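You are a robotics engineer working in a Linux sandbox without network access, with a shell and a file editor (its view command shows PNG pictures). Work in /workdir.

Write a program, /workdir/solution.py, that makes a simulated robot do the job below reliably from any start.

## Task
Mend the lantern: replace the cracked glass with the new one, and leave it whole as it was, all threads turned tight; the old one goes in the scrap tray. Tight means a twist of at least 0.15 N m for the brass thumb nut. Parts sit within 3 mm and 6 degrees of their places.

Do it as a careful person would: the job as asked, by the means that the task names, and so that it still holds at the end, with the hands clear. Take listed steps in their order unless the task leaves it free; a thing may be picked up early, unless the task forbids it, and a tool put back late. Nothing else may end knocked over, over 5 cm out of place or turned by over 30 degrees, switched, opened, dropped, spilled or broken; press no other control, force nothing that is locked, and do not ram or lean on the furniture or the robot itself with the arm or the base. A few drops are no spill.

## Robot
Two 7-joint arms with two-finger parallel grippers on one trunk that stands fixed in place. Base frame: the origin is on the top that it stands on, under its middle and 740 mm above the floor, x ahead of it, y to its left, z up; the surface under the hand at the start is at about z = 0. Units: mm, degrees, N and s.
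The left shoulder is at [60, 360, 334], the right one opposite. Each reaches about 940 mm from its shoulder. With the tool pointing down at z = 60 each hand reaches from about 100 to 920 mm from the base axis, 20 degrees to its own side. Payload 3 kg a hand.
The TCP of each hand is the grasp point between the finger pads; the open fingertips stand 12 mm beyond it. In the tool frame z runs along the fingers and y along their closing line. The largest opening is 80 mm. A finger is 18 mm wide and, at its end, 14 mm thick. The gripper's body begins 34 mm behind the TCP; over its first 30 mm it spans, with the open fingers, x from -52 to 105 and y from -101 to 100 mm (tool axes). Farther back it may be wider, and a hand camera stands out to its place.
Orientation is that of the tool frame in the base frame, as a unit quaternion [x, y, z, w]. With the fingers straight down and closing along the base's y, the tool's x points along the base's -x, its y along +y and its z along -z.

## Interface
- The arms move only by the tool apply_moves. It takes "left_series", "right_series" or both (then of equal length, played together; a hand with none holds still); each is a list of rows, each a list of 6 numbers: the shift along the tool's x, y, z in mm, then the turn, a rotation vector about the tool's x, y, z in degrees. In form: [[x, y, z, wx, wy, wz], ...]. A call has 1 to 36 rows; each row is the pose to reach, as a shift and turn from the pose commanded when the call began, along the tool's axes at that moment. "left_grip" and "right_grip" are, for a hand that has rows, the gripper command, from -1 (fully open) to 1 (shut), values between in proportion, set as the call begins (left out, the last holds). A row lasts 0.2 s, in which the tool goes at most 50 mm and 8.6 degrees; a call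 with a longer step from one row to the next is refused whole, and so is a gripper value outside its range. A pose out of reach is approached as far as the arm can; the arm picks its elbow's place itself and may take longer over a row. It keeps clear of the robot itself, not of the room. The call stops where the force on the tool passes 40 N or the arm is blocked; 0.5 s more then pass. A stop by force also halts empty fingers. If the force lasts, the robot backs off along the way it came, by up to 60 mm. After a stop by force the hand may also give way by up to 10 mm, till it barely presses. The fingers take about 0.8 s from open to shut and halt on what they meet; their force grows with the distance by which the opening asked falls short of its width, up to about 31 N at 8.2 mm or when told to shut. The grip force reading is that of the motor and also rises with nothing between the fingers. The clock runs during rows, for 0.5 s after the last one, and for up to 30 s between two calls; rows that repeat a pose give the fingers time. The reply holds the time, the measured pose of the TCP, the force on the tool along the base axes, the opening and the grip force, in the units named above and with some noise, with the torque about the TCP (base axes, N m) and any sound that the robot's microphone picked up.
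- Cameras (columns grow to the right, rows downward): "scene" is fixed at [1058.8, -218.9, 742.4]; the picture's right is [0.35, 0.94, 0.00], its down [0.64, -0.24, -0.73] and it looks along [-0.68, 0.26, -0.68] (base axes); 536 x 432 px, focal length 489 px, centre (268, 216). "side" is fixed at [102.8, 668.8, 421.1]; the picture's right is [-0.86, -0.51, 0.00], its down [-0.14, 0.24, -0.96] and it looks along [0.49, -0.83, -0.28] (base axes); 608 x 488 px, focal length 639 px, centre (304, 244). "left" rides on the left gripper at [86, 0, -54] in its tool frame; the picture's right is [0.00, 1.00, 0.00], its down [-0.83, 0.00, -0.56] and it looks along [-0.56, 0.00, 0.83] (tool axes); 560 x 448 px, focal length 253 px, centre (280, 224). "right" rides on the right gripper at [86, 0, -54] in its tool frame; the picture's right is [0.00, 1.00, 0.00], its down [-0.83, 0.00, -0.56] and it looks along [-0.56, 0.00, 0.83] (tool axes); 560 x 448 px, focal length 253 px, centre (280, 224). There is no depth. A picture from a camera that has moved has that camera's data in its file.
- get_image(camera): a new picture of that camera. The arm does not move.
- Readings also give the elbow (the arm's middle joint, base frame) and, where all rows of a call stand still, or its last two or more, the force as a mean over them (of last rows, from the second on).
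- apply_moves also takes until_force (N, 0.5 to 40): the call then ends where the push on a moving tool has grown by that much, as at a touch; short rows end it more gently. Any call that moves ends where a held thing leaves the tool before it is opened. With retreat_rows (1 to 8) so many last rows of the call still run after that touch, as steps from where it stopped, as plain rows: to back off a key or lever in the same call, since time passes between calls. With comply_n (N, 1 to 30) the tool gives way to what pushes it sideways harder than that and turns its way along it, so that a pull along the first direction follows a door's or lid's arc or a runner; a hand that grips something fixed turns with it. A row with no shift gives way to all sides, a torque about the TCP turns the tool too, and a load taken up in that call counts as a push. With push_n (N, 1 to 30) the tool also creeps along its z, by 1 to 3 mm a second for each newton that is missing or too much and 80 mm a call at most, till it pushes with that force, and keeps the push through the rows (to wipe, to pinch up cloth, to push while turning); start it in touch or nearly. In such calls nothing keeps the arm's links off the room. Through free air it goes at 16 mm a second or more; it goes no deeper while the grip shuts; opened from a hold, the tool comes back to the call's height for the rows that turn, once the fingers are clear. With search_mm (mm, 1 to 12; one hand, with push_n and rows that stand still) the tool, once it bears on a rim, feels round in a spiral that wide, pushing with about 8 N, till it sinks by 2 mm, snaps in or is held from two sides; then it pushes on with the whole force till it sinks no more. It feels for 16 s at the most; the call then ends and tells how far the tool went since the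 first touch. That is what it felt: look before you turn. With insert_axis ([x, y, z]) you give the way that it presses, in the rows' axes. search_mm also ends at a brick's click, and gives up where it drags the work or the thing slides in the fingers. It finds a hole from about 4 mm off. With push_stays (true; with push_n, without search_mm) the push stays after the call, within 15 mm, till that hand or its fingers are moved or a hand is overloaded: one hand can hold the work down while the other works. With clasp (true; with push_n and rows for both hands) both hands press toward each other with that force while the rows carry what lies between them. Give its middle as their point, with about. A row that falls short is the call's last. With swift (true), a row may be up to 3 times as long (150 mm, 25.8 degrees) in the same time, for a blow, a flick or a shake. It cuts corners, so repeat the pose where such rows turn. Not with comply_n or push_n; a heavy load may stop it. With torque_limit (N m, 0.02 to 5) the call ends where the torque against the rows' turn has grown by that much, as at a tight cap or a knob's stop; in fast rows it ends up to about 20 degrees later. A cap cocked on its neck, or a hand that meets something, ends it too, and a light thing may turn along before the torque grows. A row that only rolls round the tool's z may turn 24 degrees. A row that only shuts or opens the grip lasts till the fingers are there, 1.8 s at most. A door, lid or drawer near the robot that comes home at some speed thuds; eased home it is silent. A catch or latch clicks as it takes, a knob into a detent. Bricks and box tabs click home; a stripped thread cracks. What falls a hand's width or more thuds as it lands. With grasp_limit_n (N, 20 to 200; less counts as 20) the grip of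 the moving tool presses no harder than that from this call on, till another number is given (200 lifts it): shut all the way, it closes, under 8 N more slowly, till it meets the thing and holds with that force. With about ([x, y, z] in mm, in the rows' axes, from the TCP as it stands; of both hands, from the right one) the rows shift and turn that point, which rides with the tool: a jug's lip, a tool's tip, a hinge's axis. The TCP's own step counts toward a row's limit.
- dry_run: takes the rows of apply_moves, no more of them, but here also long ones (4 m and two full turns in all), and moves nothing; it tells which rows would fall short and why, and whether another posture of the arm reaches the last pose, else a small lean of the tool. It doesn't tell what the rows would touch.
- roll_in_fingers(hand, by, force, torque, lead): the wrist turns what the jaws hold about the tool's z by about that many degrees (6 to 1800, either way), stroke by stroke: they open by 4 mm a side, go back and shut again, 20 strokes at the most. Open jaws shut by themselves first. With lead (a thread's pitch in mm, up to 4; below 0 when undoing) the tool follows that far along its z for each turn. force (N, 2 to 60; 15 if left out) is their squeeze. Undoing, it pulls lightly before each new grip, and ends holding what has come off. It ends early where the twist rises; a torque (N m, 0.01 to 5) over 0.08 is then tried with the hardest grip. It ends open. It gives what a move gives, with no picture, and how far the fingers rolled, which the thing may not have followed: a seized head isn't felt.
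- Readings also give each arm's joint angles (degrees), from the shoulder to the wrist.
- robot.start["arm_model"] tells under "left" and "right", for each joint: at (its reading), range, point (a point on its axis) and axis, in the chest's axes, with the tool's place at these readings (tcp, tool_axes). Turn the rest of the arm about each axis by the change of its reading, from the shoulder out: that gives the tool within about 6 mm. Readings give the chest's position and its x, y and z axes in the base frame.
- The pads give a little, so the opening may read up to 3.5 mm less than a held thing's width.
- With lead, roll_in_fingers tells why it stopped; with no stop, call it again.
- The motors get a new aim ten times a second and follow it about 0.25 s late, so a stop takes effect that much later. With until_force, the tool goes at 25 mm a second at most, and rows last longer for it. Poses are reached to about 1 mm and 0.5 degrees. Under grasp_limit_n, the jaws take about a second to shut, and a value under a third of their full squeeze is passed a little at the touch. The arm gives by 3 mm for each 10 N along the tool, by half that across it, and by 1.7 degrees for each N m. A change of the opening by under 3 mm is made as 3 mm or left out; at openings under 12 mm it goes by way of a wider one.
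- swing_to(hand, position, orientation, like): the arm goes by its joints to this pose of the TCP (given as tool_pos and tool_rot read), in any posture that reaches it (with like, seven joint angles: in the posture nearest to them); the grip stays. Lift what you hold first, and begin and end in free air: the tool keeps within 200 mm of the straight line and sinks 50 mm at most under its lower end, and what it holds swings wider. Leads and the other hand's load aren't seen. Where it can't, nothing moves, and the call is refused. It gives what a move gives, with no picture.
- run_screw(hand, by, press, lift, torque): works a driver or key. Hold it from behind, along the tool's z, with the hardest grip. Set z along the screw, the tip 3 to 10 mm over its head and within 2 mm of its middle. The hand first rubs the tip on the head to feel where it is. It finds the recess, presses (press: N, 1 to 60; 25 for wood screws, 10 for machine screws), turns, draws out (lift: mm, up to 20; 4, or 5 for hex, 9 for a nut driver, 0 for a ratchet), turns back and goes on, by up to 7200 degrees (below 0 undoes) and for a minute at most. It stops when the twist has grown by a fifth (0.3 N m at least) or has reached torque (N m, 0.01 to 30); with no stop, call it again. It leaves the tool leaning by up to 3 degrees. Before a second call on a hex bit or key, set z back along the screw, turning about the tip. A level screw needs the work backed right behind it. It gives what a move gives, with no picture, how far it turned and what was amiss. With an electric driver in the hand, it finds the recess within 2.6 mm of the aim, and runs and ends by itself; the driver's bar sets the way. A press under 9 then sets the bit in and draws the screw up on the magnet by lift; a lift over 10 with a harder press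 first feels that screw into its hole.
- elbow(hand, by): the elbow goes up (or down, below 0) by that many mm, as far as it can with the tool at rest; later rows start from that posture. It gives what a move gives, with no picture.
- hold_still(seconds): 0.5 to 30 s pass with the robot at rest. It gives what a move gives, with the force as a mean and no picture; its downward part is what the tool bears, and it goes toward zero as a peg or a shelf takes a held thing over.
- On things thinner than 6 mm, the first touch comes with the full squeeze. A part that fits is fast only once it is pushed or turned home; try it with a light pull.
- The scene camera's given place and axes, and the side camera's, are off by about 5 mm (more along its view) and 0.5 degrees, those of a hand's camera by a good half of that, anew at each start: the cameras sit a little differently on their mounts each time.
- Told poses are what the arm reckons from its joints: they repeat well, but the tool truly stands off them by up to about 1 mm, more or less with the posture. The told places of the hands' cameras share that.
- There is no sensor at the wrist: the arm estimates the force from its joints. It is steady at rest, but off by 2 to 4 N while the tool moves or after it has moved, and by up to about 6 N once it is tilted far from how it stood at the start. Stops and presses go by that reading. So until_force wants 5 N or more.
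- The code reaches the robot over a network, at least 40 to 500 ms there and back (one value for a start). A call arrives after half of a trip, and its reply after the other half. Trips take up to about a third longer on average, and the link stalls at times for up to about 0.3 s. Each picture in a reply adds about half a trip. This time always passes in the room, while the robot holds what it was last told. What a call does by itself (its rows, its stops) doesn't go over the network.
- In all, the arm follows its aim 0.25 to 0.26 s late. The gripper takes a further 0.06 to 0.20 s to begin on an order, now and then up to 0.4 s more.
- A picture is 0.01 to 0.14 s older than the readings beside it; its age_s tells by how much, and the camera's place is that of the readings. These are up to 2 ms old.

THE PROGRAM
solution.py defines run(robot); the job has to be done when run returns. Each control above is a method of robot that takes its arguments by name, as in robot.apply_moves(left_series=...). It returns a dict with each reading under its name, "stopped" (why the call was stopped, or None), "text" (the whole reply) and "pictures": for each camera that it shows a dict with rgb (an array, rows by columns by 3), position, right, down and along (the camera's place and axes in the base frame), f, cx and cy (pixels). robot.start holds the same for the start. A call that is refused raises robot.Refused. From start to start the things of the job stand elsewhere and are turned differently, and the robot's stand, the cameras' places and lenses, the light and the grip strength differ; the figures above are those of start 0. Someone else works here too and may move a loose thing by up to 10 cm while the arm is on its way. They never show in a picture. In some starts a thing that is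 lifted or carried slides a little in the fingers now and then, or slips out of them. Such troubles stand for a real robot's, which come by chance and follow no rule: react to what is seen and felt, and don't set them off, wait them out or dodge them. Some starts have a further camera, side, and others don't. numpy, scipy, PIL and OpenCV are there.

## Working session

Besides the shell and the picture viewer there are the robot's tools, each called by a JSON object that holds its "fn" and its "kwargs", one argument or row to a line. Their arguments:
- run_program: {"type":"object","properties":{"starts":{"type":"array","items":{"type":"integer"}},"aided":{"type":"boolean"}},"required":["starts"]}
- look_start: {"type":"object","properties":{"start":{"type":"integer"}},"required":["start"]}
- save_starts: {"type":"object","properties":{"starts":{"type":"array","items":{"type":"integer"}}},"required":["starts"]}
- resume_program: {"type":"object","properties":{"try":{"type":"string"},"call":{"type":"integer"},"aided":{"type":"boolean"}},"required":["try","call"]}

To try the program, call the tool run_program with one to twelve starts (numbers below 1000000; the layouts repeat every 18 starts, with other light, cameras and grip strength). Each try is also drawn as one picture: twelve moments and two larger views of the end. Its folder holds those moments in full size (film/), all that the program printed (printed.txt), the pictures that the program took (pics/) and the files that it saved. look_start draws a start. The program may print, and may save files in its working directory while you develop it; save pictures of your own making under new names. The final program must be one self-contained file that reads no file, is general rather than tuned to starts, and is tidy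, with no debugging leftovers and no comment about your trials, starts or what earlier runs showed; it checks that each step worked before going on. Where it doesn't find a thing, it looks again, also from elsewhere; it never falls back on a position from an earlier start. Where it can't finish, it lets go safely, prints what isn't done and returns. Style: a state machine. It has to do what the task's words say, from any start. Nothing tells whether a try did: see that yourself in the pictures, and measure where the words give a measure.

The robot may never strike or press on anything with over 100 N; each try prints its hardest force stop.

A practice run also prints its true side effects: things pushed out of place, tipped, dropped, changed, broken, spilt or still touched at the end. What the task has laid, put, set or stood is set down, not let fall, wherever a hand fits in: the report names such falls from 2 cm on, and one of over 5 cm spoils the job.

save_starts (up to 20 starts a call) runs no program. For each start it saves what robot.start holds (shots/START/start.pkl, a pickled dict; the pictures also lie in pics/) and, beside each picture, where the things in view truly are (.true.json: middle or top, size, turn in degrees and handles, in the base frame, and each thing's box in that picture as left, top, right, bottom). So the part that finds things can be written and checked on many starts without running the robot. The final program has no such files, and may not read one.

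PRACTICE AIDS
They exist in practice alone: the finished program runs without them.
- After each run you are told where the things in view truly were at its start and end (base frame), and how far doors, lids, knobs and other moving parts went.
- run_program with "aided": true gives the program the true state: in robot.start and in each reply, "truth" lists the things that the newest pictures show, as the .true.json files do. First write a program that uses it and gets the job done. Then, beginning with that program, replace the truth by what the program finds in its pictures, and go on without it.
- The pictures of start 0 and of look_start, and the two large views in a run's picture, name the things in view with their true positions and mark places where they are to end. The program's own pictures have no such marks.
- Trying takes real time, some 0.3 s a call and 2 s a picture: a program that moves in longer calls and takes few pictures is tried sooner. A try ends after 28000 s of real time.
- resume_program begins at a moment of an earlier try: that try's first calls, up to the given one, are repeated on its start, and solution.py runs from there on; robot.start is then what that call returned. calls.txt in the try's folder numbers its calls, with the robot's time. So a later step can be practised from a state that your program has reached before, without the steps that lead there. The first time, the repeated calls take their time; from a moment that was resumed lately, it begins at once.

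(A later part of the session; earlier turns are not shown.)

```bash
cd /workdir; sed -n 420,800p dev/p5_job.py
```

```text
        The load is as nearly upright as the hand can hold it without touching the table.
        """
        part = arm.load
        righting = (180.0 - part.held.tilt) * unit(np.cross(part.held.axes[:, 2], -UP))
        for portion in np.linspace(1, 0, 91):
            pose = Pose.downward(np.zeros(3), yaw).turned(portion * righting)
            carried = pose * part.held
            pose = pose.shifted(place - at_height(carried.place, lowered(carried, part.discs)[:, 2].min()))
            if off_table(pose, part.span + 20):
                break
        return pose

    @staticmethod
    def underside(arm):
        """The height of the load's lowest point."""
        carried = arm.pose * arm.load.held
        sag = max(np.sin(np.radians(carried.tilt)) - 0.026, 0.0)
        return (carried(arm.load.discs[:, :3])[:, 2] - sag * arm.load.discs[:, 3]).min()

    def lower(self, arm, z, slack=5.0):
        """Lowers the load till it bears on something, and gives how far over the height z that is."""
        gap = self.underside(arm) - z
        touched = gap > slack + 4 and arm.feel(slack + 3 - gap, 1.5 if arm.load.askew else 3.0, 7.0)
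        if not touched and not arm.feel(z - slack - self.underside(arm), 1.2, 6.0):
            return -slack
        return self.underside(arm) - z

    def set_down(self, arm, place, where):
        """Stands the load at the place that it hangs over, lets go, and sees that it stands."""
        part = arm.load
        self.measure_load(arm, self.view(arm.side))
        arm.move(self.holding_at(arm, place, arm.aim.yaw).raised(max(self.underside(arm) - place[2], 15.0)))
        if not -7.0 < self.lower(arm, place[2], 7.0) < 4.0:
            self.measure_load(arm, self.view(arm.side))
            if self.lower(arm, place[2], 18.0) <= -18.0:
                raise Trouble(f"there is nothing to stand the {part.name} on")
        tipping = part in self.nuts and (arm.pose * part.held).tilt > 20
        self.let_go(arm, where)
        if tipping:
            part.lose(place)
        else:
            self.measure(arm, part)

    @staticmethod
    def has_room(arm, part, pose, blocks, slim):
        """Whether a hand can open round a part at a pose, and draw back from it."""
        discs = np.concatenate([arm.discs(stop, part.opening, slim=slim) for stop in (pose, pose.backed(80))])
        return arm.spans(pose) and arm.spans(pose.backed(80), 15.0) and lift_needed(discs, blocks, 10 if slim else 20) < 0

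    def can_fetch(self, arms, part, place, blocks, slim):
        """Whether each of some arms could pick a part up from a place in several ways."""
        poses = [Pose.downward(place + part.grip * UP, yaw) for yaw in range(0, 360, 12)]
        return all(sum(self.has_room(arm, part, pose, blocks, slim) for pose in poses) > 2 for arm in arms)

    def kept_free(self, arms, blocks):
        """Blocks on what must stay free: a spot for the roof till that is off, and the lantern's own place."""
        spots = self.free_spots(self.roof, arms, blocks) if self.roof.where is Where.LANTERN else []
        for_roof = islice((spot for spot in spots if self.can_fetch(arms, self.roof, spot, blocks, False)), 1)
        for_lantern = [] if self.home is None else [post(self.home, self.HAND_ROOM - 15, 5.0)]
        return [post(spot, ROOF_R + 10, 5.0) for spot in for_roof] + for_lantern

    def put_aside(self, part):
        """Stands the load on a free spot: one that the other arm can work at too, if that has to take it on."""
        arm = self.holder(part)
        arms = self.arms if arm is not self.main or (part is self.old and not arm.serves(self.tray.place)) else [arm]
        blocks = self.blocks() + [post(self.tray.place, 55.0, TRAY_FLOOR + GLASS_H)]
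        spots = self.free_spots(part, arms, blocks + self.kept_free(arms, blocks))
        first, choices = self.setbacks % max(len(spots), 1), []
        for slim, place in product((False, True), spots[first:] + spots[:first]):
            if self.can_fetch(arms, part, place, blocks, slim):
                facing = self.holding_at(arm, place, 0.0).shifted(-place)
                poses = [Pose.upright(place, yaw) * facing for yaw in self.yaws_at(arm, place)]
                poses = [pose for pose in poses if self.has_room(arm, part, pose, blocks, slim)][:9:4]
                choices += [[pose.raised(25.0), pose, pose.backed(80)] for pose in poses]
            if len(choices) > 20:
                break
        self.set_down(arm, at_height((self.go(arm, choices)[1] * part.held).place, 0), Where.TABLE)

    def scrap(self, part):
        arm = self.holder(part)
        for _ in range(3):
            place = at_height(self.tray.place, TRAY_FLOOR)
            poses = [self.holding_at(arm, place, yaw) for yaw in self.yaws_at(arm, place)]
            self.go(arm, self.clear_choices(arm, poses, arm.WIDE, TRAY_H + 15, self.blocks()))
            if not self.find_tray([self.view(arm.side)], place, 130.0):
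                raise OutOfSight("the tray is not where it was")
            if length(self.tray.place[:2] - place[:2]) < 15:
                return self.set_down(arm, at_height(self.tray.place, TRAY_FLOOR), Where.TRAY)
        raise Trouble("the tray does not stay put")

    # ------------------------------------------------------------------ fitting parts into the lantern

    def check_load(self, arm, view):
        self.measure_load(arm, view)
        if arm.load.askew:
            raise Trouble(f"the {arm.load.name} has slid in the fingers")

    def seat(self, arm, yaw, over, tolerance):
        """Lowers the load onto its seat from a height over it; where it catches on a rim, feels for the way in."""
        part = arm.load
        place = self.lantern(part.seat)
        arm.settle(self.holding_at(arm, place + over * UP, yaw))
        if self.lower(arm, place[2]) > tolerance:
            arm.play([arm.aim] * 2, push_n=6.0, search_mm=3.5)
        self.measure_load(arm, self.view(arm.side))
        carried = arm.pose * part.held
        if abs(self.underside(arm) - place[2]) > tolerance or length(carried.place - place) > 5.0 or carried.tilt > 5.0:
            part.askew = True
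            arm.feel(place[2] + over - self.underside(arm), 4.0, 12.0)
            raise Trouble(f"the {part.name} does not go into its place")
        self.let_go(arm, Where.LANTERN)

    def seat_glass(self, part):
        arm, over = self.main, CANDLE_TOP + 18 - FOOT_H
        poses = [self.holding_at(arm, self.lantern(part.seat), yaw) for yaw in self.between_rods(arm)]
        yaw = self.go(arm, [[pose.raised(over), pose.raised(-spare)] for spare in (10, 0) for pose in poses])[0].yaw
        view = self.view(arm.side)
        self.check_load(arm, view)
        if self.measure_lantern(view) > 6.0:
            raise Trouble("the lantern has moved")
        self.seat(arm, yaw, over, 3.0)

    def seat_roof(self, part):
        arm, over = self.main, ROD_TOP + 8 - COLLAR_TOP
        poses = [self.seat_of(part).turned(end * UP) * part.held.inverse() for end in (0, 180)]
        pose = self.go(arm, [[pose.raised(over + 15), pose] for pose in poses])[0]
        end = 180.0 * (abs(wrap((pose * part.held).yaw - self.lantern.yaw)) > 90)
        collar = ROD_OFFSET * abs(heading(pose.yaw) @ heading(self.lantern.yaw))
        if self.try_go(arm, [[pose.shifted((ahead - collar) * heading(pose.yaw) + 10 * UP)] for ahead in (84, 72)]):
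            if self.measure_lantern(self.view(arm.side)) > 6.0:
                raise Trouble("the lantern has moved")
            self.go(arm, [[pose]])
        self.check_load(arm, self.view(arm.side))
        self.seat(arm, (self.seat_of(part).turned(end * UP) * part.held.inverse()).yaw, over, 2.5)

    # ------------------------------------------------------------------ the nuts

    def over_rod(self, nut, yaw, rise=0.0):
        return Pose.downward(at_height(self.lantern(nut.seat), self.STROKE_HEIGHT + rise), yaw)

    def go_over_rod(self, nut, opening=None):
        """Takes the hand high over a nut's rod, and gives the least and greatest yaw that it can roll to lower down.

        The camera stays on the outside: so the hand's body passes beside the chimney's ring.  The hand comes and
        goes at the least yaw.  If it can, it leaves room for the lantern to creep toward the other arm; after
        a trouble, it asks for some yaw to spare too.
        """
        arm, rod = self.main, self.lantern(nut.seat)
        middle, nearer = float(bearing(self.lantern.place - rod)), unit(at_height(self.other(arm).shoulder - rod, 0))
        yaws = [yaw for yaw in middle + np.arange(-self.STROKE, self.STROKE + 1, 5) if arm.spans(self.over_rod(nut, yaw))]
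        ranges = [(low, high) for low in yaws[::2] for high in yaws[::-2] if high - low >= 25]
        ranges.sort(key=lambda ends: ends[0] - ends[1])
        choices, spare = [], 4.0 * (self.setbacks % 3)
        for creep, (low, high) in product((4.0, 0.0), ranges):
            sweep = np.linspace(low - spare, high + spare, 7)
            stops = [(yaw, 28.0) for yaw in sweep] + [(yaw, 0.0) for yaw in sweep[::-1]]
            choices.append([self.over_rod(nut, low, rise) for rise in (60.0, 44.0)]
                           + [self.over_rod(nut, *stop).shifted(creep * nearer) for stop in stops])
        return ranges[choices.index(self.go(arm, choices, opening)) % len(ranges)]

    def roll_and_view(self, yaw):
        arm = self.main
        arm.play(arm.rolled(yaw) + arm.rolled(yaw)[-1:])
        return self.view(arm.side)

    def centre_on(self, nut, yaw):
        """Measures a nut on its rod while the open hand rolls to a yaw."""
        first = self.view(self.main.side)
        if abs(self.turn_about(nut, first)) > 8.0:
            raise Trouble("the lantern has turned")
        result = fit([first, self.roll_and_view(yaw)], NUT, self.pose_of(nut), UPRIGHT, 6.0)
        if not result.good:
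            raise Trouble("the nut is not on its rod")
        nut.seat[2] = np.clip(result.pose.place[2], NUT_SEAT, THREAD_TOP)
        shift = at_height(result.pose.place - self.lantern(nut.seat), 0)
        self.lantern = self.lantern.shifted(shift)
        if length(shift) > 5.0:
            raise Trouble("the lantern has moved")

    def reach_round(self, nut, tighten):
        """Brings the open fingers down round a nut; gives the yaws at which strokes begin and end."""
        arm = self.main
        low, high = self.go_over_rod(nut, self.STROKE_OPENING + 6)
        if self.measure_lantern(self.view(arm.side)) > 5.0:
            low, high = self.go_over_rod(nut)
        begin, end = (high, low) if tighten else (low, high)
        arm.settle(self.over_rod(nut, low, 25.0))
        self.centre_on(nut, high)
        arm.settle(self.over_rod(nut, begin, 14.0))
        if arm.feel(-14.0, 3.0, 7.0):
            raise Trouble("the hand met something on its way down to the nut")
        return begin, end

    def pinch(self, nut, poses=()):
        """Shuts the fingers on a nut, and goes on through the poses."""
        arm = self.main
        arm.play([arm.aim] + list(poses), 0.0)
        if not nut.fits(arm.opening):
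            raise Trouble("the fingers missed the nut")

    def roll_back(self, begin):
        arm = self.main
        arm.play([arm.aim] + arm.rolled(begin), self.STROKE_OPENING)

    def regrip(self, nut, begin):
        """Opens, rolls back, and centres the hand on the nut again."""
        arm = self.main
        arm.grip(self.STROKE_OPENING)
        self.centre_on(nut, begin)
        arm.settle(self.over_rod(nut, begin))

    def comes_off(self):
        """Pulls lightly at the nut in the fingers: they rise only with a nut that is free."""
        arm, start = self.main, self.main.aim
        height = arm.pose.place[2]
        arm.move(start.raised(2.5))
        if arm.pose.place[2] - height > 1.4:
            return True
        arm.move(start)
        return False

    def loosen(self, nut, begin, end):
        """The first strokes, made slowly: quick ones would take the whole lantern along.  A hard spot gets a short push."""
        arm, undone = self.main, 0.0
        for _ in range(8):
            self.pinch(nut)
            if arm.play(arm.rolled(end, 3.5), torque_limit=self.UNDOING_TWIST):
                arm.play(arm.rolled(arm.aim.yaw + min(wrap(end - arm.aim.yaw), 14.0), 3.5))
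            else:
                undone += end - begin
            along = self.turn_about(nut, self.view(arm.side))
            if along > 6.0:
                arm.play(arm.rolled(arm.aim.yaw - along, 3.5))
                self.turn_about(nut, self.view(arm.side))
                raise Trouble("the lantern turns along with the nut")
            self.roll_back(begin)
            if undone > 60.0:
                return
        raise Trouble("the nut does not loosen")

    def unscrew(self, nut):
        arm = self.main
        begin, end = self.reach_round(nut, tighten=False)
        if nut.seat[2] > THREAD_TOP - 2.0:  # one that has fallen back on may bind, till it has been turned in a little
            self.roll_back(end)
            self.pinch(nut, arm.rolled(begin, 8.0))
        self.loosen(nut, begin, end)
        for _ in range(16):
            self.pinch(nut, arm.rolled(end))
            for _ in range(int(270 / abs(end - begin))):
                self.roll_back(begin)
                self.pinch(nut, arm.rolled(end))
            grip = arm.pose
            if nut.seat[2] > THREAD_TOP - 2.0 and self.comes_off():
                return self.take(arm, nut, self.seat_of(nut).shifted(arm.pose.place - grip.place))
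            self.regrip(nut, begin)
        raise Trouble("the nut does not come off")

    def set_nut(self, nut):
        arm = self.main
        nut.seat[2] = THREAD_TOP
        low, high = self.go_over_rod(nut)
        if self.measure_lantern(self.view(arm.side)) > 5.0:
            low, high = self.go_over_rod(nut)
        arm.settle(self.holding_at(arm, at_height(self.lantern(nut.seat), ROD_TOP + 20), low))
        views = [self.roll_and_view(high), self.roll_and_view(low)]
        self.check_load(arm, views[1])
        tip = fit(views, ROD_TIP, Pose.upright(at_height(self.lantern(nut.seat), 0)), STANDING, 4.0)
        if not tip.good:
            raise Trouble("the rod's tip is not to be seen")
        self.lantern = self.lantern.shifted(at_height(tip.pose.place - self.lantern(nut.seat), 0))
        self.seat(arm, low, ROD_TOP + 3 - THREAD_TOP, 2.0)

    def screw_in(self, nut, end):
        """One stroke inward.  Where the twist rises, gives the nut a last turn, lets go, and tells the twist it bore.

        The hand backs off a little after a stop, which eases the nut: so the last turn is made without a limit.
        """
        arm = self.main
        self.pinch(nut)
        if not arm.play(arm.rolled(end, 8.0), torque_limit=self.SEATING_TWIST):
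            return None
        if wrap(arm.aim.yaw - end) < self.LAST_TURN:
            return 0.0
        arm.play(arm.rolled(arm.aim.yaw - self.LAST_TURN, 2.5))
        twist = arm.reading("wrist_torque")[2]
        arm.grip(self.STROKE_OPENING)
        return twist - arm.reading("wrist_torque")[2]

    def tighten(self, nut):
        arm = self.main
        begin, end = self.reach_round(nut, tighten=True)
        twists = [0.0]
        for _ in range(int(1500 / abs(end - begin))):
            twist = self.screw_in(nut, end)
            for _ in range(int(270 / abs(end - begin)) if nut.seat[2] > NUT_SEAT + 1.5 else 0):
                if twist is None:
                    self.roll_back(begin)
                    twist = self.screw_in(nut, end)
            twists.append(twist or 0.0)
            firm = twists[-1] >= self.TIGHT_ONCE or min(twists[-2:]) >= self.TIGHT_TWICE
            if not firm or nut.seat[2] >= NUT_SEAT + 1.0:
                self.regrip(nut, begin)
            if firm and nut.seat[2] < NUT_SEAT + 1.0:
                nut.seat[2], nut.tight = NUT_SEAT, True
                print(f"A nut is tight: it bore {twists[-1]:.2f} N m.")
                self.turn_about(nut, self.view(arm.side))
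                for yaw, rise in ((arm.aim.yaw, 25.0), (end, 25.0), (end, 60.0)):
                    arm.move(self.over_rod(nut, yaw, rise), 12.0)
                return
        raise Trouble("the nut does not get tight")

    # ------------------------------------------------------------------ ending

    def inspect(self, _):
        """Takes the hand up and away, and sees that the lantern is whole."""
        views = self.overview(self.main, self.lantern.place)
        if not views or not self.refit_lantern(views, 130.0):
            raise Trouble("the lantern does not look whole")
        self.inspected = True

    def ways_out(self, arm):
        """Poses to which a hand can withdraw: straight up or back, or else aslant toward more room, coming upright."""
        goal = (arm.aim.raised if arm.load else arm.aim.backed)(float(np.clip(self.lift_for(arm, arm.aim), 10.0, 150.0)))
        aslant = [pose.shifted(by * heading(direction)) for by in (40, 80) for direction in range(0, 360, 45)
                  for pose in (Pose.downward(goal.place, goal.yaw), goal)]
        aslant = sorted(filter(arm.spans, aslant), key=lambda pose: self.lift_for(arm, pose))
        cornered = self.setbacks > 1 and aslant and self.lift_for(arm, aslant[0]) < 0
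        return aslant[:1] * bool(cornered) + [goal] + aslant + [arm.aim.raised(10.0)]

    def recover(self):
        """Takes stock after a trouble, and lifts the hands out of it."""
        for part in self.parts:
            if part.where is Where.ASTRAY:
                part.lose(part.middle(part.pose))
        for arm in self.arms:
            if arm.parked:
                continue
            try:
                arm.aim = arm.pose
                if not arm.load and arm.opening < 70:
                    arm.grip(arm.opening + 10)
                for goal in self.ways_out(arm):
                    way = line(arm.aim, goal, 30.0)
                    if arm.reaches(way) == len(way):
                        arm.feel_to(goal, 5.0, 15.0)
                        break
            except Trouble as trouble:
                print(f"RECOVER: {trouble}")

    def give_up(self):
        """Sets down what the hands hold, on a free spot or else where they are, and tells what is not done."""
        for arm in self.arms:
            try:
                if arm.load:
                    self.put_aside(arm.load)
            except Trouble:
                self.recover()
            try:
                if arm.load:
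                    self.lower(arm, 0.0)
                    self.let_go(arm, Where.ASTRAY)
                if not arm.parked:
                    arm.feel(100.0, 5.0, 15.0)
            except Trouble as trouble:
                print(f"GIVE UP: {trouble}")
        left = [f"the {part.name} is not {'tight' if part in self.nuts else 'in its place'}" for part in self.parts_left()]
        left += ["the lantern is not back in its place"] * bool(self.surveyed and self.out_of_place())
        print("Not done: " + ("; ".join(left) or "the last look at the lantern") + ".")


def run(robot):
    Job(robot).run()
```

```bash
cd /workdir; cat dev/p4_place.py
```

```text
# ---------------------------------------------------------------------------------- the parts

class Where(Enum):
    """On the table a part stands upright; astray it lies anyhow, or on something."""
    LANTERN, HAND, TABLE, TRAY, ASTRAY, LOST = range(6)


class Part:
    """A loose part.  tiers are its radii up to given heights over its body; grip is the TCP's height over its underside.

    held is its pose in the tool's frame, and span its width between the pads.  It is askew when it needs
    a new grip before it can be fitted.  fell tells of a lost part whether it may lie anyhow, and on anything.
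    """

    def __init__(self, name, shape, body, tiers, seat, grip, width, opening):
        self.name, self.shape, self.body, self.seat = name, shape, body, np.array(seat, float)
        tiers = [(body.radius, z) for z in np.linspace(0, body.height, 2 + int(body.height / 35))] + tiers
        self.discs = np.array([(0, 0, z, radius) for radius, z in tiers])
        self.radius, self.height = body.radius, tiers[-1][1]
        self.grip, self.width, self.span, self.opening = grip, width, width, opening
        self.where, self.pose, self.held = Where.LANTERN, None, None
        self.askew, self.tight, self.fell = False, False, True

    def fits(self, opening):
        return abs(opening - self.span) < 4.5

    def lose(self, place, fell=True):
        self.where, self.pose, self.span, self.fell = Where.LOST, Pose.upright(at_height(place, 0)), self.width, fell

    def middle(self, pose):
        return pose(self.body.height / 2 * UP)

    def flipped(self, pose):
        """The pose with the body in the same place, but the other way up."""
        return pose.backed(-self.body.height).turned((180, 0, 0))

    def blocks(self, pose):
        lows, highs = lowered(pose, self.discs), lowered(pose, self.discs * (1, 1, 1, -1))
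        return [post(low, low[3], high[2], high[2] - lows[:, 2].min()) for low, high in zip(lows, highs)]

    def clouds(self, pose):
        return [pose(np.r_[ring(radius + 2, -1, 16), ring(radius + 2, top + 1, 16)]) for _, _, top, radius in self.discs]


def make_nut(end):
    return Part("nut", NUT, NUT_BODY, [], (end * ROD_OFFSET, 0, NUT_SEAT), 15.0, 23.5, 44.0)


def make_roof():
    tiers = [(35.0, 7.0), (28.0, 11.5), (21.0, 16.0), (CHIMNEY_R, CHIMNEY_TOP), (10.0, ROOF_H)]
    return Part("roof", ROOF, ROOF_BODY, tiers, (0, 0, COLLAR_TOP), 38.0, 27.7, 60.0)


def make_glass(name, body):
    return Part(name, GLASS, body, [], (0, 0, FOOT_H), 97.0, 55.0, 80.0)


# ---------------------------------------------------------------------------------- the workplace

class Workplace:
    """The robot and what it knows of the table: where things are, how to see them and how to get there."""

    def __init__(self, robot):
        self.robot, self.readings = robot, dict(robot.start)
        self.arms = [Arm(robot, self.readings, side) for side in ("right", "left")]
        self.fixed = {name: Camera() for name in ("scene", "side") if name in robot.start["pictures"]}
        self.main = self.arms[0]
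        self.nuts, self.roof = [make_nut(1), make_nut(-1)], make_roof()
        self.old, self.new = make_glass("cracked glass", OLD_BODY), make_glass("new glass", NEW_BODY)
        self.new.where = Where.LOST
        self.parts = self.nuts + [self.roof, self.old, self.new]
        self.lantern = self.tray = self.leaflet = self.table = None

    def other(self, arm):
        return self.arms[1 - self.arms.index(arm)]

    def seat_of(self, part):
        return Pose.upright(self.lantern(part.seat), self.lantern.yaw)

    def pose_of(self, part):
        return self.seat_of(part) if part.where is Where.LANTERN else part.pose

    def blocks(self, without=()):
        """All that a hand must keep clear of.  without names parts, "lantern" or "tray"."""
        blocks = [post((0, 0), 60.0, 135.0)] + [post(arm.shoulder, 85.0, 100.0) for arm in self.arms]
        if self.leaflet:
            blocks += leaflet_blocks(self.leaflet)
        if self.tray and "tray" not in without:
            blocks += tray_blocks(self.tray)
        if self.lantern and "lantern" not in without:
            blocks += [post(self.lantern.place, radius, top)
                       for radius, top in ((FOOT_R, FOOT_H), (SEAT_R, SEAT_TOP), (CANDLE_R, CANDLE_TOP))]
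            blocks += [post(self.lantern(nut.seat), *size)
                       for nut in self.nuts for size in ((COLLAR_R, COLLAR_TOP, 15.0), (ROD_R, ROD_TOP))]
        for part in self.parts:
            inside = part.where is Where.LANTERN and ("lantern" in without or not self.lantern)
            if part not in without and not inside and part.where not in (Where.HAND, Where.LOST):
                blocks += part.blocks(self.pose_of(part))
        return blocks

    def free_spots(self, part, arms, blocks):
        """Places on bare table where a part can stand, in range of the given arms: the best first, well apart.

        Good places are near the lantern, roomy, far from the table's edge, off the ways that the glasses go,
        and not beyond the tray.
        """
        places = grid(self.lantern.place, 540.0, 12.0)
        places = places[self.table.bare(places[:, None] + ring(part.radius + 8, 0, 12)).all(-1) & (places[:, 0] > 60)]
        for arm in self.arms:
            distance = length(places - at_height(arm.shoulder, 0))
            places = places[(distance > 320) & (distance < 715) if arm in arms else distance > 270]
        discs, to_edge = level_discs(places, part.radius), self.table.edge_distance(places) - part.radius
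        ends = [self.tray] + [self.new.pose] * (self.new.where is Where.TABLE)
        ways = [wall(self.lantern.place, at_height(end.place, 0), GLASS_R, 1.0) for end in ends]
        to_tray = length(np.linspace(self.lantern.place, places, 20) - self.tray.place).min(0)
        cost = (length(places - self.lantern.place) - 1.5 * to_edge.clip(0, 100) - 1.5 * to_edge.clip(0, 60)
                + 60 * (lift_needed(discs, ways, 14.0) > 0) + 150 * (to_tray < 110)
                + sum(45 * (lift_needed(discs, blocks, room) > 0) for room in (30, 50)))
        fine = (to_edge > 25) & (lift_needed(discs, blocks, 14.0) < 0)
        places, spots = places[fine][np.argsort(cost[fine])], []
        while len(places):
            spots.append(places[0])
            places = places[length(places - places[0]) > 40]
        return spots

    # ------------------------------------------------------------------ getting there

    def arms_for(self, *places):
        """Both arms: first the one that serves the places better, the earlier ones counting more."""
        return sorted([self.main, self.other(self.main)], key=lambda arm: [not arm.serves(place) for place in places])

    def try_go(self, arm, choices, opening=None):
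        """Moves to the first pose of the first choice (a list of poses) that the arm can do all of."""
        def cost(path):
            places = np.array([pose.place for pose in path])
            near_edge = (100 - self.table.edge_distance(places)).clip(0) / 25 if arm.load else 0
            return (1 + places[:, 2] / 150 + near_edge).sum()

        blocks = self.blocks()
        arm.raise_elbow()
        for poses in choices:
            path = arm.plan(poses, blocks, arm.opening if opening is None else opening, cost)
            if path:
                arm.play(path, opening)
                arm.raise_elbow()
                return poses
        return None

    def go(self, arm, choices, opening=None):
        """As try_go, but with the other arm making room."""
        for _ in self.making_room(arm, choices[0][0].place) if choices else ():
            poses = self.try_go(arm, choices, opening)
            if poses:
                return poses
        raise Trouble(f"the {arm.side} arm finds no way")

    def making_room(self, arm, place):
        """Yields each time that the other arm has left a place to this one, in one way after another."""
        other = self.other(arm)
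        if other.parked:
            yield
        for parking in other.parkings(place):
            if self.park(other, parking):
                yield

    def park(self, arm, parking):
        """Parks an arm, once the other has backed away from its shoulder.  Tells whether it moved."""
        if arm.parked and length(arm.parked.place - parking.place) < 30:
            return False
        other = self.other(arm)
        for room in (340, 520):
            if arm.polar(other.aim.place)[0] < room:
                toward, z = other.polar(other.aim.place)[1], other.aim.place[2]
                places = [other.out_at(420.0, toward + swing * other.outward, z) for swing in range(0, 91, 15)]
                poses = [Pose(place, turn(swing * UP) @ other.aim.axes)
                         for place in places if arm.polar(place)[0] > room and place[0] > 120 for swing in (0, -50, 50)]
                lifted = [pose.raised(max(self.lift_for(other, pose), 0.0)) for pose in poses]
                self.try_go(other, [[pose] for pose in sorted(lifted, key=lambda pose: pose.place[2] // 100)])
            try:
                self.rise_clear(arm)
                arm.park(parking)
                return True
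            except Trouble as trouble:
                print(f"PARK: {trouble}")
        return False

    def rise_clear(self, arm):
        """Takes a hand up to where it can swing freely: straight, or else outward and turning."""
        top = at_height(arm.aim.place, max(arm.aim.place[2], 380.0))
        way = line(arm.aim, Pose(top, arm.aim.axes), 36.0)
        if arm.reaches(way) == len(way):
            arm.play(way + way[-1:])
        elif not self.try_go(arm, [[Pose.downward(arm.kept_out(top), yaw)] for yaw in self.yaws_at(arm, top)[::3]]):
            raise Trouble(f"the {arm.side} arm cannot rise")

    def lift_for(self, arm, pose):
        """How far a hand would have to rise from a pose to be well clear of everything."""
        return lift_needed(arm.discs(pose, arm.WIDE), self.blocks(), arm.MARGIN)

    def yaws_at(self, arm, place):
        """All yaws of the hand at a place, the easiest first."""
        yaws = arm.polar(place)[1] + np.arange(-180.0, 180.0, 12.0)
        return sorted(yaws, key=lambda yaw: abs(wrap(yaw - arm.aim.yaw)) + abs(arm.roll(Pose.downward(place, yaw)) + 20))

    def clear_choices(self, arm, poses, opening, distance, blocks, slim=False):
        """For those poses at which the hand is clear: a pose to come from, and the pose.  The roomiest come first.

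        A load comes from above, an empty hand along its fingers; either from that distance at least.
        With slim, the last stretch has no room to spare for the forearm's sway.
        """
        choices, everything = {22.0: [], 12.0: [], 5.0: [], 2.0: []}, self.blocks()
        for pose in filter(arm.spans, poses):
            if lift_needed(arm.discs(pose, opening, slim=slim), blocks, min(choices), under=True) >= 0:
                continue
            way = [(pose.raised if arm.load else pose.backed)(by) for by in np.arange(0, distance + 200, 25.0)]
            discs = np.array([arm.discs(stop, opening, slim=slim) for stop in way])
            for start in range(int(np.ceil(distance / 25.0)), len(way)):
                if lift_needed(arm.discs(way[start], opening), everything, 10.0) < 0:
                    margins = [margin for margin in choices if (lift_needed(discs[:start], blocks, margin, under=True) < 0).all()]
                    if margins and arm.spans(way[start]):
                        choices[max(margins)].append([way[start], pose])
                    break
        return sum(choices.values(), [])

    # ------------------------------------------------------------------ looking

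    def view(self, name):
        picture = self.robot.get_image(camera=name)["pictures"][name]
        limbs = [MAST] + [limb for arm in self.arms for limb in arm.limbs(arm.side != name)]
        for arm in self.arms:
            if arm.side == name:
                load = arm.load.clouds(arm.pose * arm.load.held) if arm.load else ()
                return View(picture, arm.camera, limbs, arm.pose, arm.opening, load)
        return View(picture, self.fixed[name], limbs)

    def look_round(self, arm, centre, stands, swings, screens=()):
        """Views of a place from up to three sides.  stands are heights and distances to stand back, the best first.

        screens are solids of the lantern that must not hide the place.
        """
        def usable(pose):
            hiding = screens and hidden(self.lantern.inverse()([centre]), self.lantern.inverse()(pose(arm.EYE)), screens)[0]
            return self.lift_for(arm, pose) < 0 and not hiding
        views = []
        for _ in self.making_room(arm, centre):
            for swing in swings:
                yaws = arm.polar(centre)[1] + swing + np.array([0, -25, 25])
                poses = [Pose.downward(arm.kept_out(at_height(centre, z) - back * heading(yaw)), yaw)
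                         for z, back in stands for yaw in yaws]
                if len(views) < 3 and self.try_go(arm, [[pose] for pose in filter(usable, poses)], arm.WIDE):
                    views.append(self.view(arm.side))
            if len(views) > 1:
                break
        if arm.camera.wood is None:
            learn_wood(views, centre)
        return views

    def overview(self, arm, centre):
        return self.look_round(arm, centre, ((450, 120), (420, 220), (400, 0)), (0, -80, 80))

    def close_views(self, arm, centre, z, screens=()):
        swings = (70, 0, -70) + (130, -130) * bool(screens)
        return self.look_round(arm, centre, ((z, 0), (z + 50, 0), (z + 50, 90), (z + 130, 130)), swings, screens)

    def calibrate(self, arm, shape, pose, freedom, z, more_views=()):
        """Learns how a hand's camera sits on its mount, from views round a thing; gives the thing's pose, or None."""
        self.park(self.other(arm), self.other(arm).parkings(pose.place)[0])
        views = self.close_views(arm, pose.place, z)
        result = fit(views + list(more_views), shape, pose, freedom, 12.0, arm.camera) if len(views) > 1 else None
        return result.pose if result and result.good else None

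    def lantern_shape(self, from_afar=False):
        """The lantern as it is now.  The roof has some play on the rods: its rim counts only from afar, and screwed down."""
        heights = [nut.seat[2] if nut.where is Where.LANTERN else None for nut in self.nuts]
        return lantern_shape(self.roof.where is Where.LANTERN, heights, Where.LANTERN in (self.old.where, self.new.where),
                             from_afar and heights == [NUT_SEAT, NUT_SEAT])

    def refit_lantern(self, views, reach):
        """Brings the lantern's pose up to date, and tells whether the views show it."""
        shape = self.lantern_shape(len(views) > 1)
        result = fit(views, shape, self.lantern, STANDING_TURNED)
        if not result.good:
            place = (find_lantern if self.roof.where is Where.LANTERN else find_foot)(views, self.lantern.place, reach)[0].place
            turns = [Pose.upright(place, self.lantern.yaw + swing) for swing in range(-48, 49, 6)]
            result = best_fit(views, shape, turns, STANDING_TURNED, 12.0)
        if result.good:
            self.lantern = result.pose
        return result.good

    def measure_lantern(self, view):
        """Brings the lantern's pose up to date, and gives how far it was off."""
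        before = self.lantern
        if not self.refit_lantern([view], 130.0):
            raise OutOfSight("the lantern is not where it was")
        return max(length(self.lantern(nut.seat) - before(nut.seat)) for nut in self.nuts)

    def turn_about(self, nut, view):
        """How far the lantern has turned about a nut's rod; brings its pose up to date."""
        rod, shape = at_height(self.lantern(nut.seat), 0), self.lantern_shape()
        foot = shape._replace(edges=shape.edges[:1], enough=0.5)

        def swung(angle):
            return Pose.upright(rod, angle) * self.lantern.shifted(-rod)
        result = fit([view], foot, self.lantern, STANDING)
        if not result.good:
            result = best_fit([view], foot, [swung(angle) for angle in range(-80, 81, 8)], STANDING)
        if not result.good or abs(length(result.pose.place - rod) - ROD_OFFSET) > 4.0:
            raise Trouble("the lantern has moved")
        angle = float(wrap(bearing(result.pose.place - rod) - bearing(self.lantern.place - rod)))
        self.lantern = swung(angle)
        return angle

    def find_tray(self, views, centre, reach):
        """Looks for the tray, and tells whether the views show it."""
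        blocks = self.blocks(["tray", self.old])

        def allowed(places):
            return (self.table.edge_distance(places) > 0) & (lift_needed(level_discs(places, 55.0), blocks, 0.0) < 0)
        pose, score = find_tray(views, centre, reach, allowed)
        if score > 0.3:
            self.tray = trim_tray([view for view in views if view.tool is not None], pose)
        return score > 0.3

    def apart_from_twin(self, part, middles):
        """Whether places are off that of the other part that looks like this one."""
        twins = [other.middle(self.pose_of(other)) for other in self.parts
                 if other is not part and other.shape is part.shape and other.where not in (Where.HAND, Where.LOST)]
        return np.all([length((middles - twin)[..., :2]) > 1.7 * part.radius for twin in twins], axis=0)

    def guesses(self, part, views, centre, reach, standing=False, ruled_out=()):
        """Where a part may be, going by some views: up to three poses with their scores, the best first."""
        blocks = self.blocks([part])

        def allowed(middles):
            free = lift_needed(level_discs(middles, 0.0), blocks, 0.0) < part.radius / 4
            fresh = np.all([length(middles - place) > 0.6 * part.radius + 10 for place in ruled_out], axis=0)
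            return free & fresh & self.apart_from_twin(part, middles)
        places = grid(centre, reach, part.body.step)
        places = places[self.table.edge_distance(places) > 0]
        if not views or not len(places):
            return []
        supports = lift_needed(level_discs(places, part.radius), blocks, 0.0).clip(0, ROD_TOP)
        return [found for found in find_body(views, part.body, places, supports, allowed, standing) if found[1] > 0.15][:3]

    def match(self, part, views, pose, freedom):
        """Fits a part's outline to views, from a rough pose.  A level roof's turn is told by its holes."""
        if part is not self.roof:
            return fit(views, part.shape, pose, freedom, 7.0)
        rim = fit(views, ROOF_RIM, pose, freedom, 16.0)
        if rim.pose.tilt > 12.0 or not rim.good:
            return rim
        turns = [rim.pose.turned(yaw * UP) for yaw in np.arange(0.0, 180.0, 7.5)]
        return best_fit(views, ROOF, turns, freedom[:5] + (20,), 6.0)

    def likeliest(self, part, results):
        """The pose of the best of some fits of a part, or None if none is good."""
        good = [result for result in results if result.good and self.apart_from_twin(part, part.middle(result.pose))]
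        return max(good, key=lambda result: result.support).pose if good else None

    def find_standing(self, part, views, centre, reach):
        """The pose in which views show a part standing at the centre's height, or None."""
        for guess, _ in self.guesses(part, views, centre, reach, standing=True):
            pose = self.likeliest(part, [self.match(part, views, guess.raised(centre[2]), STANDING)])
            if pose:
                return pose
        return None

    def measure(self, arm, part):
        """Brings a standing part's pose up to date from where the hand is, and gives how far it was off."""
        view, before = self.view(arm.side), self.pose_of(part)
        if part.where is Where.LANTERN:
            return self.measure_lantern(view)
        result = fit([view], part.shape, before, STANDING_TURNED if part is self.roof else STANDING, 6.0)
        pose = self.likeliest(part, [result]) or self.find_standing(part, [view], before.place, 130.0)
        if not pose:
            part.lose(before.place, fell=False)
            raise Trouble(f"the {part.name} does not stand where it should")
        swing = wrap(2 * (pose.yaw - before.yaw)) / 2 if part is self.roof else 0.0
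        part.pose = Pose.upright(pose.place, before.yaw + swing)
        return length(pose.place - before.place)

    def lying_in_tray(self):
        """Poses of a glass that lies in the tray."""
        return [self.tray.turned(yaw * UP) * Pose((along - GLASS_H / 2, across, TRAY_FLOOR + GLASS_R), turn((0, 90, 0)))
                for yaw in (0, 90) for along in (-12, 0, 12) for across in range(-42, 43, 14)]

    def examine(self, arm, part, guess):
        """Takes a close look at where a part seems to be.  Gives its pose, or None."""
        middle = part.middle(guess)
        beside = part in self.nuts and middle[2] < COLLAR_TOP and SEAT_R < length((middle - self.lantern.place)[:2]) < 200
        views = self.close_views(arm, middle, middle[2] + part.radius + 120, self.lantern_shape().solids if beside else ())
        if len(views) < 2:
            return None
        found = self.guesses(part, views, middle, 50.0)
        poses = [guess] + [pose for pose, _ in found + self.guesses(part, views, middle, 50.0, standing=True)[:1]]
        if part in self.nuts:
            pose = self.match_nut(part, views, poses, [UP], UPRIGHT)
            if found and not pose:
                pose = self.match_nut(part, views, poses[1:2], unit(ring(1, 1, 8)), ANYHOW)
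            if found and not pose and found[0][1] > 0.65:
                pose = poses[1]
            return pose and self.nut_way_up(arm, part, views, pose)
        if part is not self.roof:
            poses += [Pose.tipped(middle, unit(guess.axes[:, 2] + 0.18 * lean)).backed(GLASS_H / 2) for lean in ring(1, 0, 6)]
            poses += self.lying_in_tray() if length((middle - self.tray.place)[:2]) < 90 else []
        pose = self.likeliest(part, [self.match(part, views, pose, ANYHOW) for pose in poses])
        return self.roof_way_up(views, pose) if pose and part is self.roof else pose

    def match_nut(self, nut, views, poses, axes, freedom):
        """The best fit of a nut with either face up, from the middles of some poses and from some axes; or None."""
        return self.likeliest(nut, [fit(views, face, Pose.tipped(nut.middle(pose), axis).backed(NUT_H / 2), freedom)
                                    for pose, axis, face in product(poses, axes, (NUT, NUT_UNDERSIDE))])

    def nut_way_up(self, arm, nut, views, pose):
        """A nut's pose, or that flipped: its underside is the face with the wider hole."""
        middle, flipped, against = nut.middle(pose), nut.flipped(pose), 0.0
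        if pose.tilt > 60:
            swing = bearing(pose.axes[:, 2]) - arm.polar(middle)[1]
            stands = [(middle[2] + rise, back) for rise, back in ((35, 0), (70, 20), (130, 70))]
            views = self.look_round(arm, middle, stands, (swing, swing + 180))
        for view, (way, sign) in product(views, ((pose, 1), (flipped, -1))):
            if unit(view.eye().place - middle) @ way.axes[:, 2] > 0.45:
                face = max((fit([view], shape, way, ANYHOW) for shape in (NUT, NUT_UNDERSIDE)), key=lambda result: result.support)
                against += sign * (face.support > 0.4) * (hole_radius(view, face.pose) - NUT_HOLE_R - 0.23)
        return flipped if against > 0 else pose

    def roof_way_up(self, views, pose):
        """The roof's pose, or that flipped: whichever has its chimney where views show one, or else resting on the table."""
        flipped = self.roof.flipped(pose)
        shown = [share(views, "is copper", way(np.outer((26, 32, 38, 44), UP)))[0] for way in (pose, flipped)]
        ring_height = flipped(ROOF_H * UP)[2]
        return flipped if ring_height > -10 and shown[1] - shown[0] > (-0.3 if ring_height < 22 else 0.3) else pose

    def note(self, part, pose):
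        """Notes where a part has been found."""
        off_seat = pose.place - self.lantern(part.seat)
        ends = self.tray.inverse()(pose([np.zeros(3), part.height * UP]))
        part.where, part.pose = Where.ASTRAY, pose
        if part is self.old and (abs(ends[:, :2]) < np.array(TRAY_SIZE) / 2).all() and ends[:, 2].min() < TRAY_H:
            part.where = Where.TRAY
        elif pose.tilt < 3.0 and length(off_seat[:2]) < 4.0 and abs(off_seat[2]) < 3.0:
            part.where = Where.LANTERN
        elif pose.tilt < 3.0 and pose.place[2] < 2.5:
            part.where, part.pose = Where.TABLE, Pose.upright(at_height(pose.place, 0), pose.yaw)

    def measure_load(self, arm, view):
        """Brings the pose of what a hand holds up to date; it may have slid down and swung between the pads.

        One view hardly tells a nut that has slid down from one that has slid sideways: down is taken as likelier.
        """
        part, view = arm.load, view.showing_load()
        freedom = (1, 6, 6, 6, 0.5, 6) if part is self.roof else (0.5 if part in self.nuts else 6, 0.5, 6, 0, 6, 0)
        slides = [Pose((0, 0, part.grip / 14 * down), turn((0, swing, 0))) for down in (0, 1, 2) for swing in range(-30, 31, 6)]
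        result = fit([view], part.shape, view.tool * part.held, freedom, 5.0)
        if result.support < part.shape.enough + 0.2:
            other = best_fit([view], part.shape, [view.tool * slide * part.held for slide in slides], freedom, 5.0)
            result = other if other.support > result.support + 0.1 else result
        if result.good and part.held.tilt > 110:
            part.held = view.tool.inverse() * result.pose
        off_grip = length(part.held(part.grip * UP))
        part.askew = part.askew or not result.good or part.held.tilt < 175.5 or off_grip > 5.0
```

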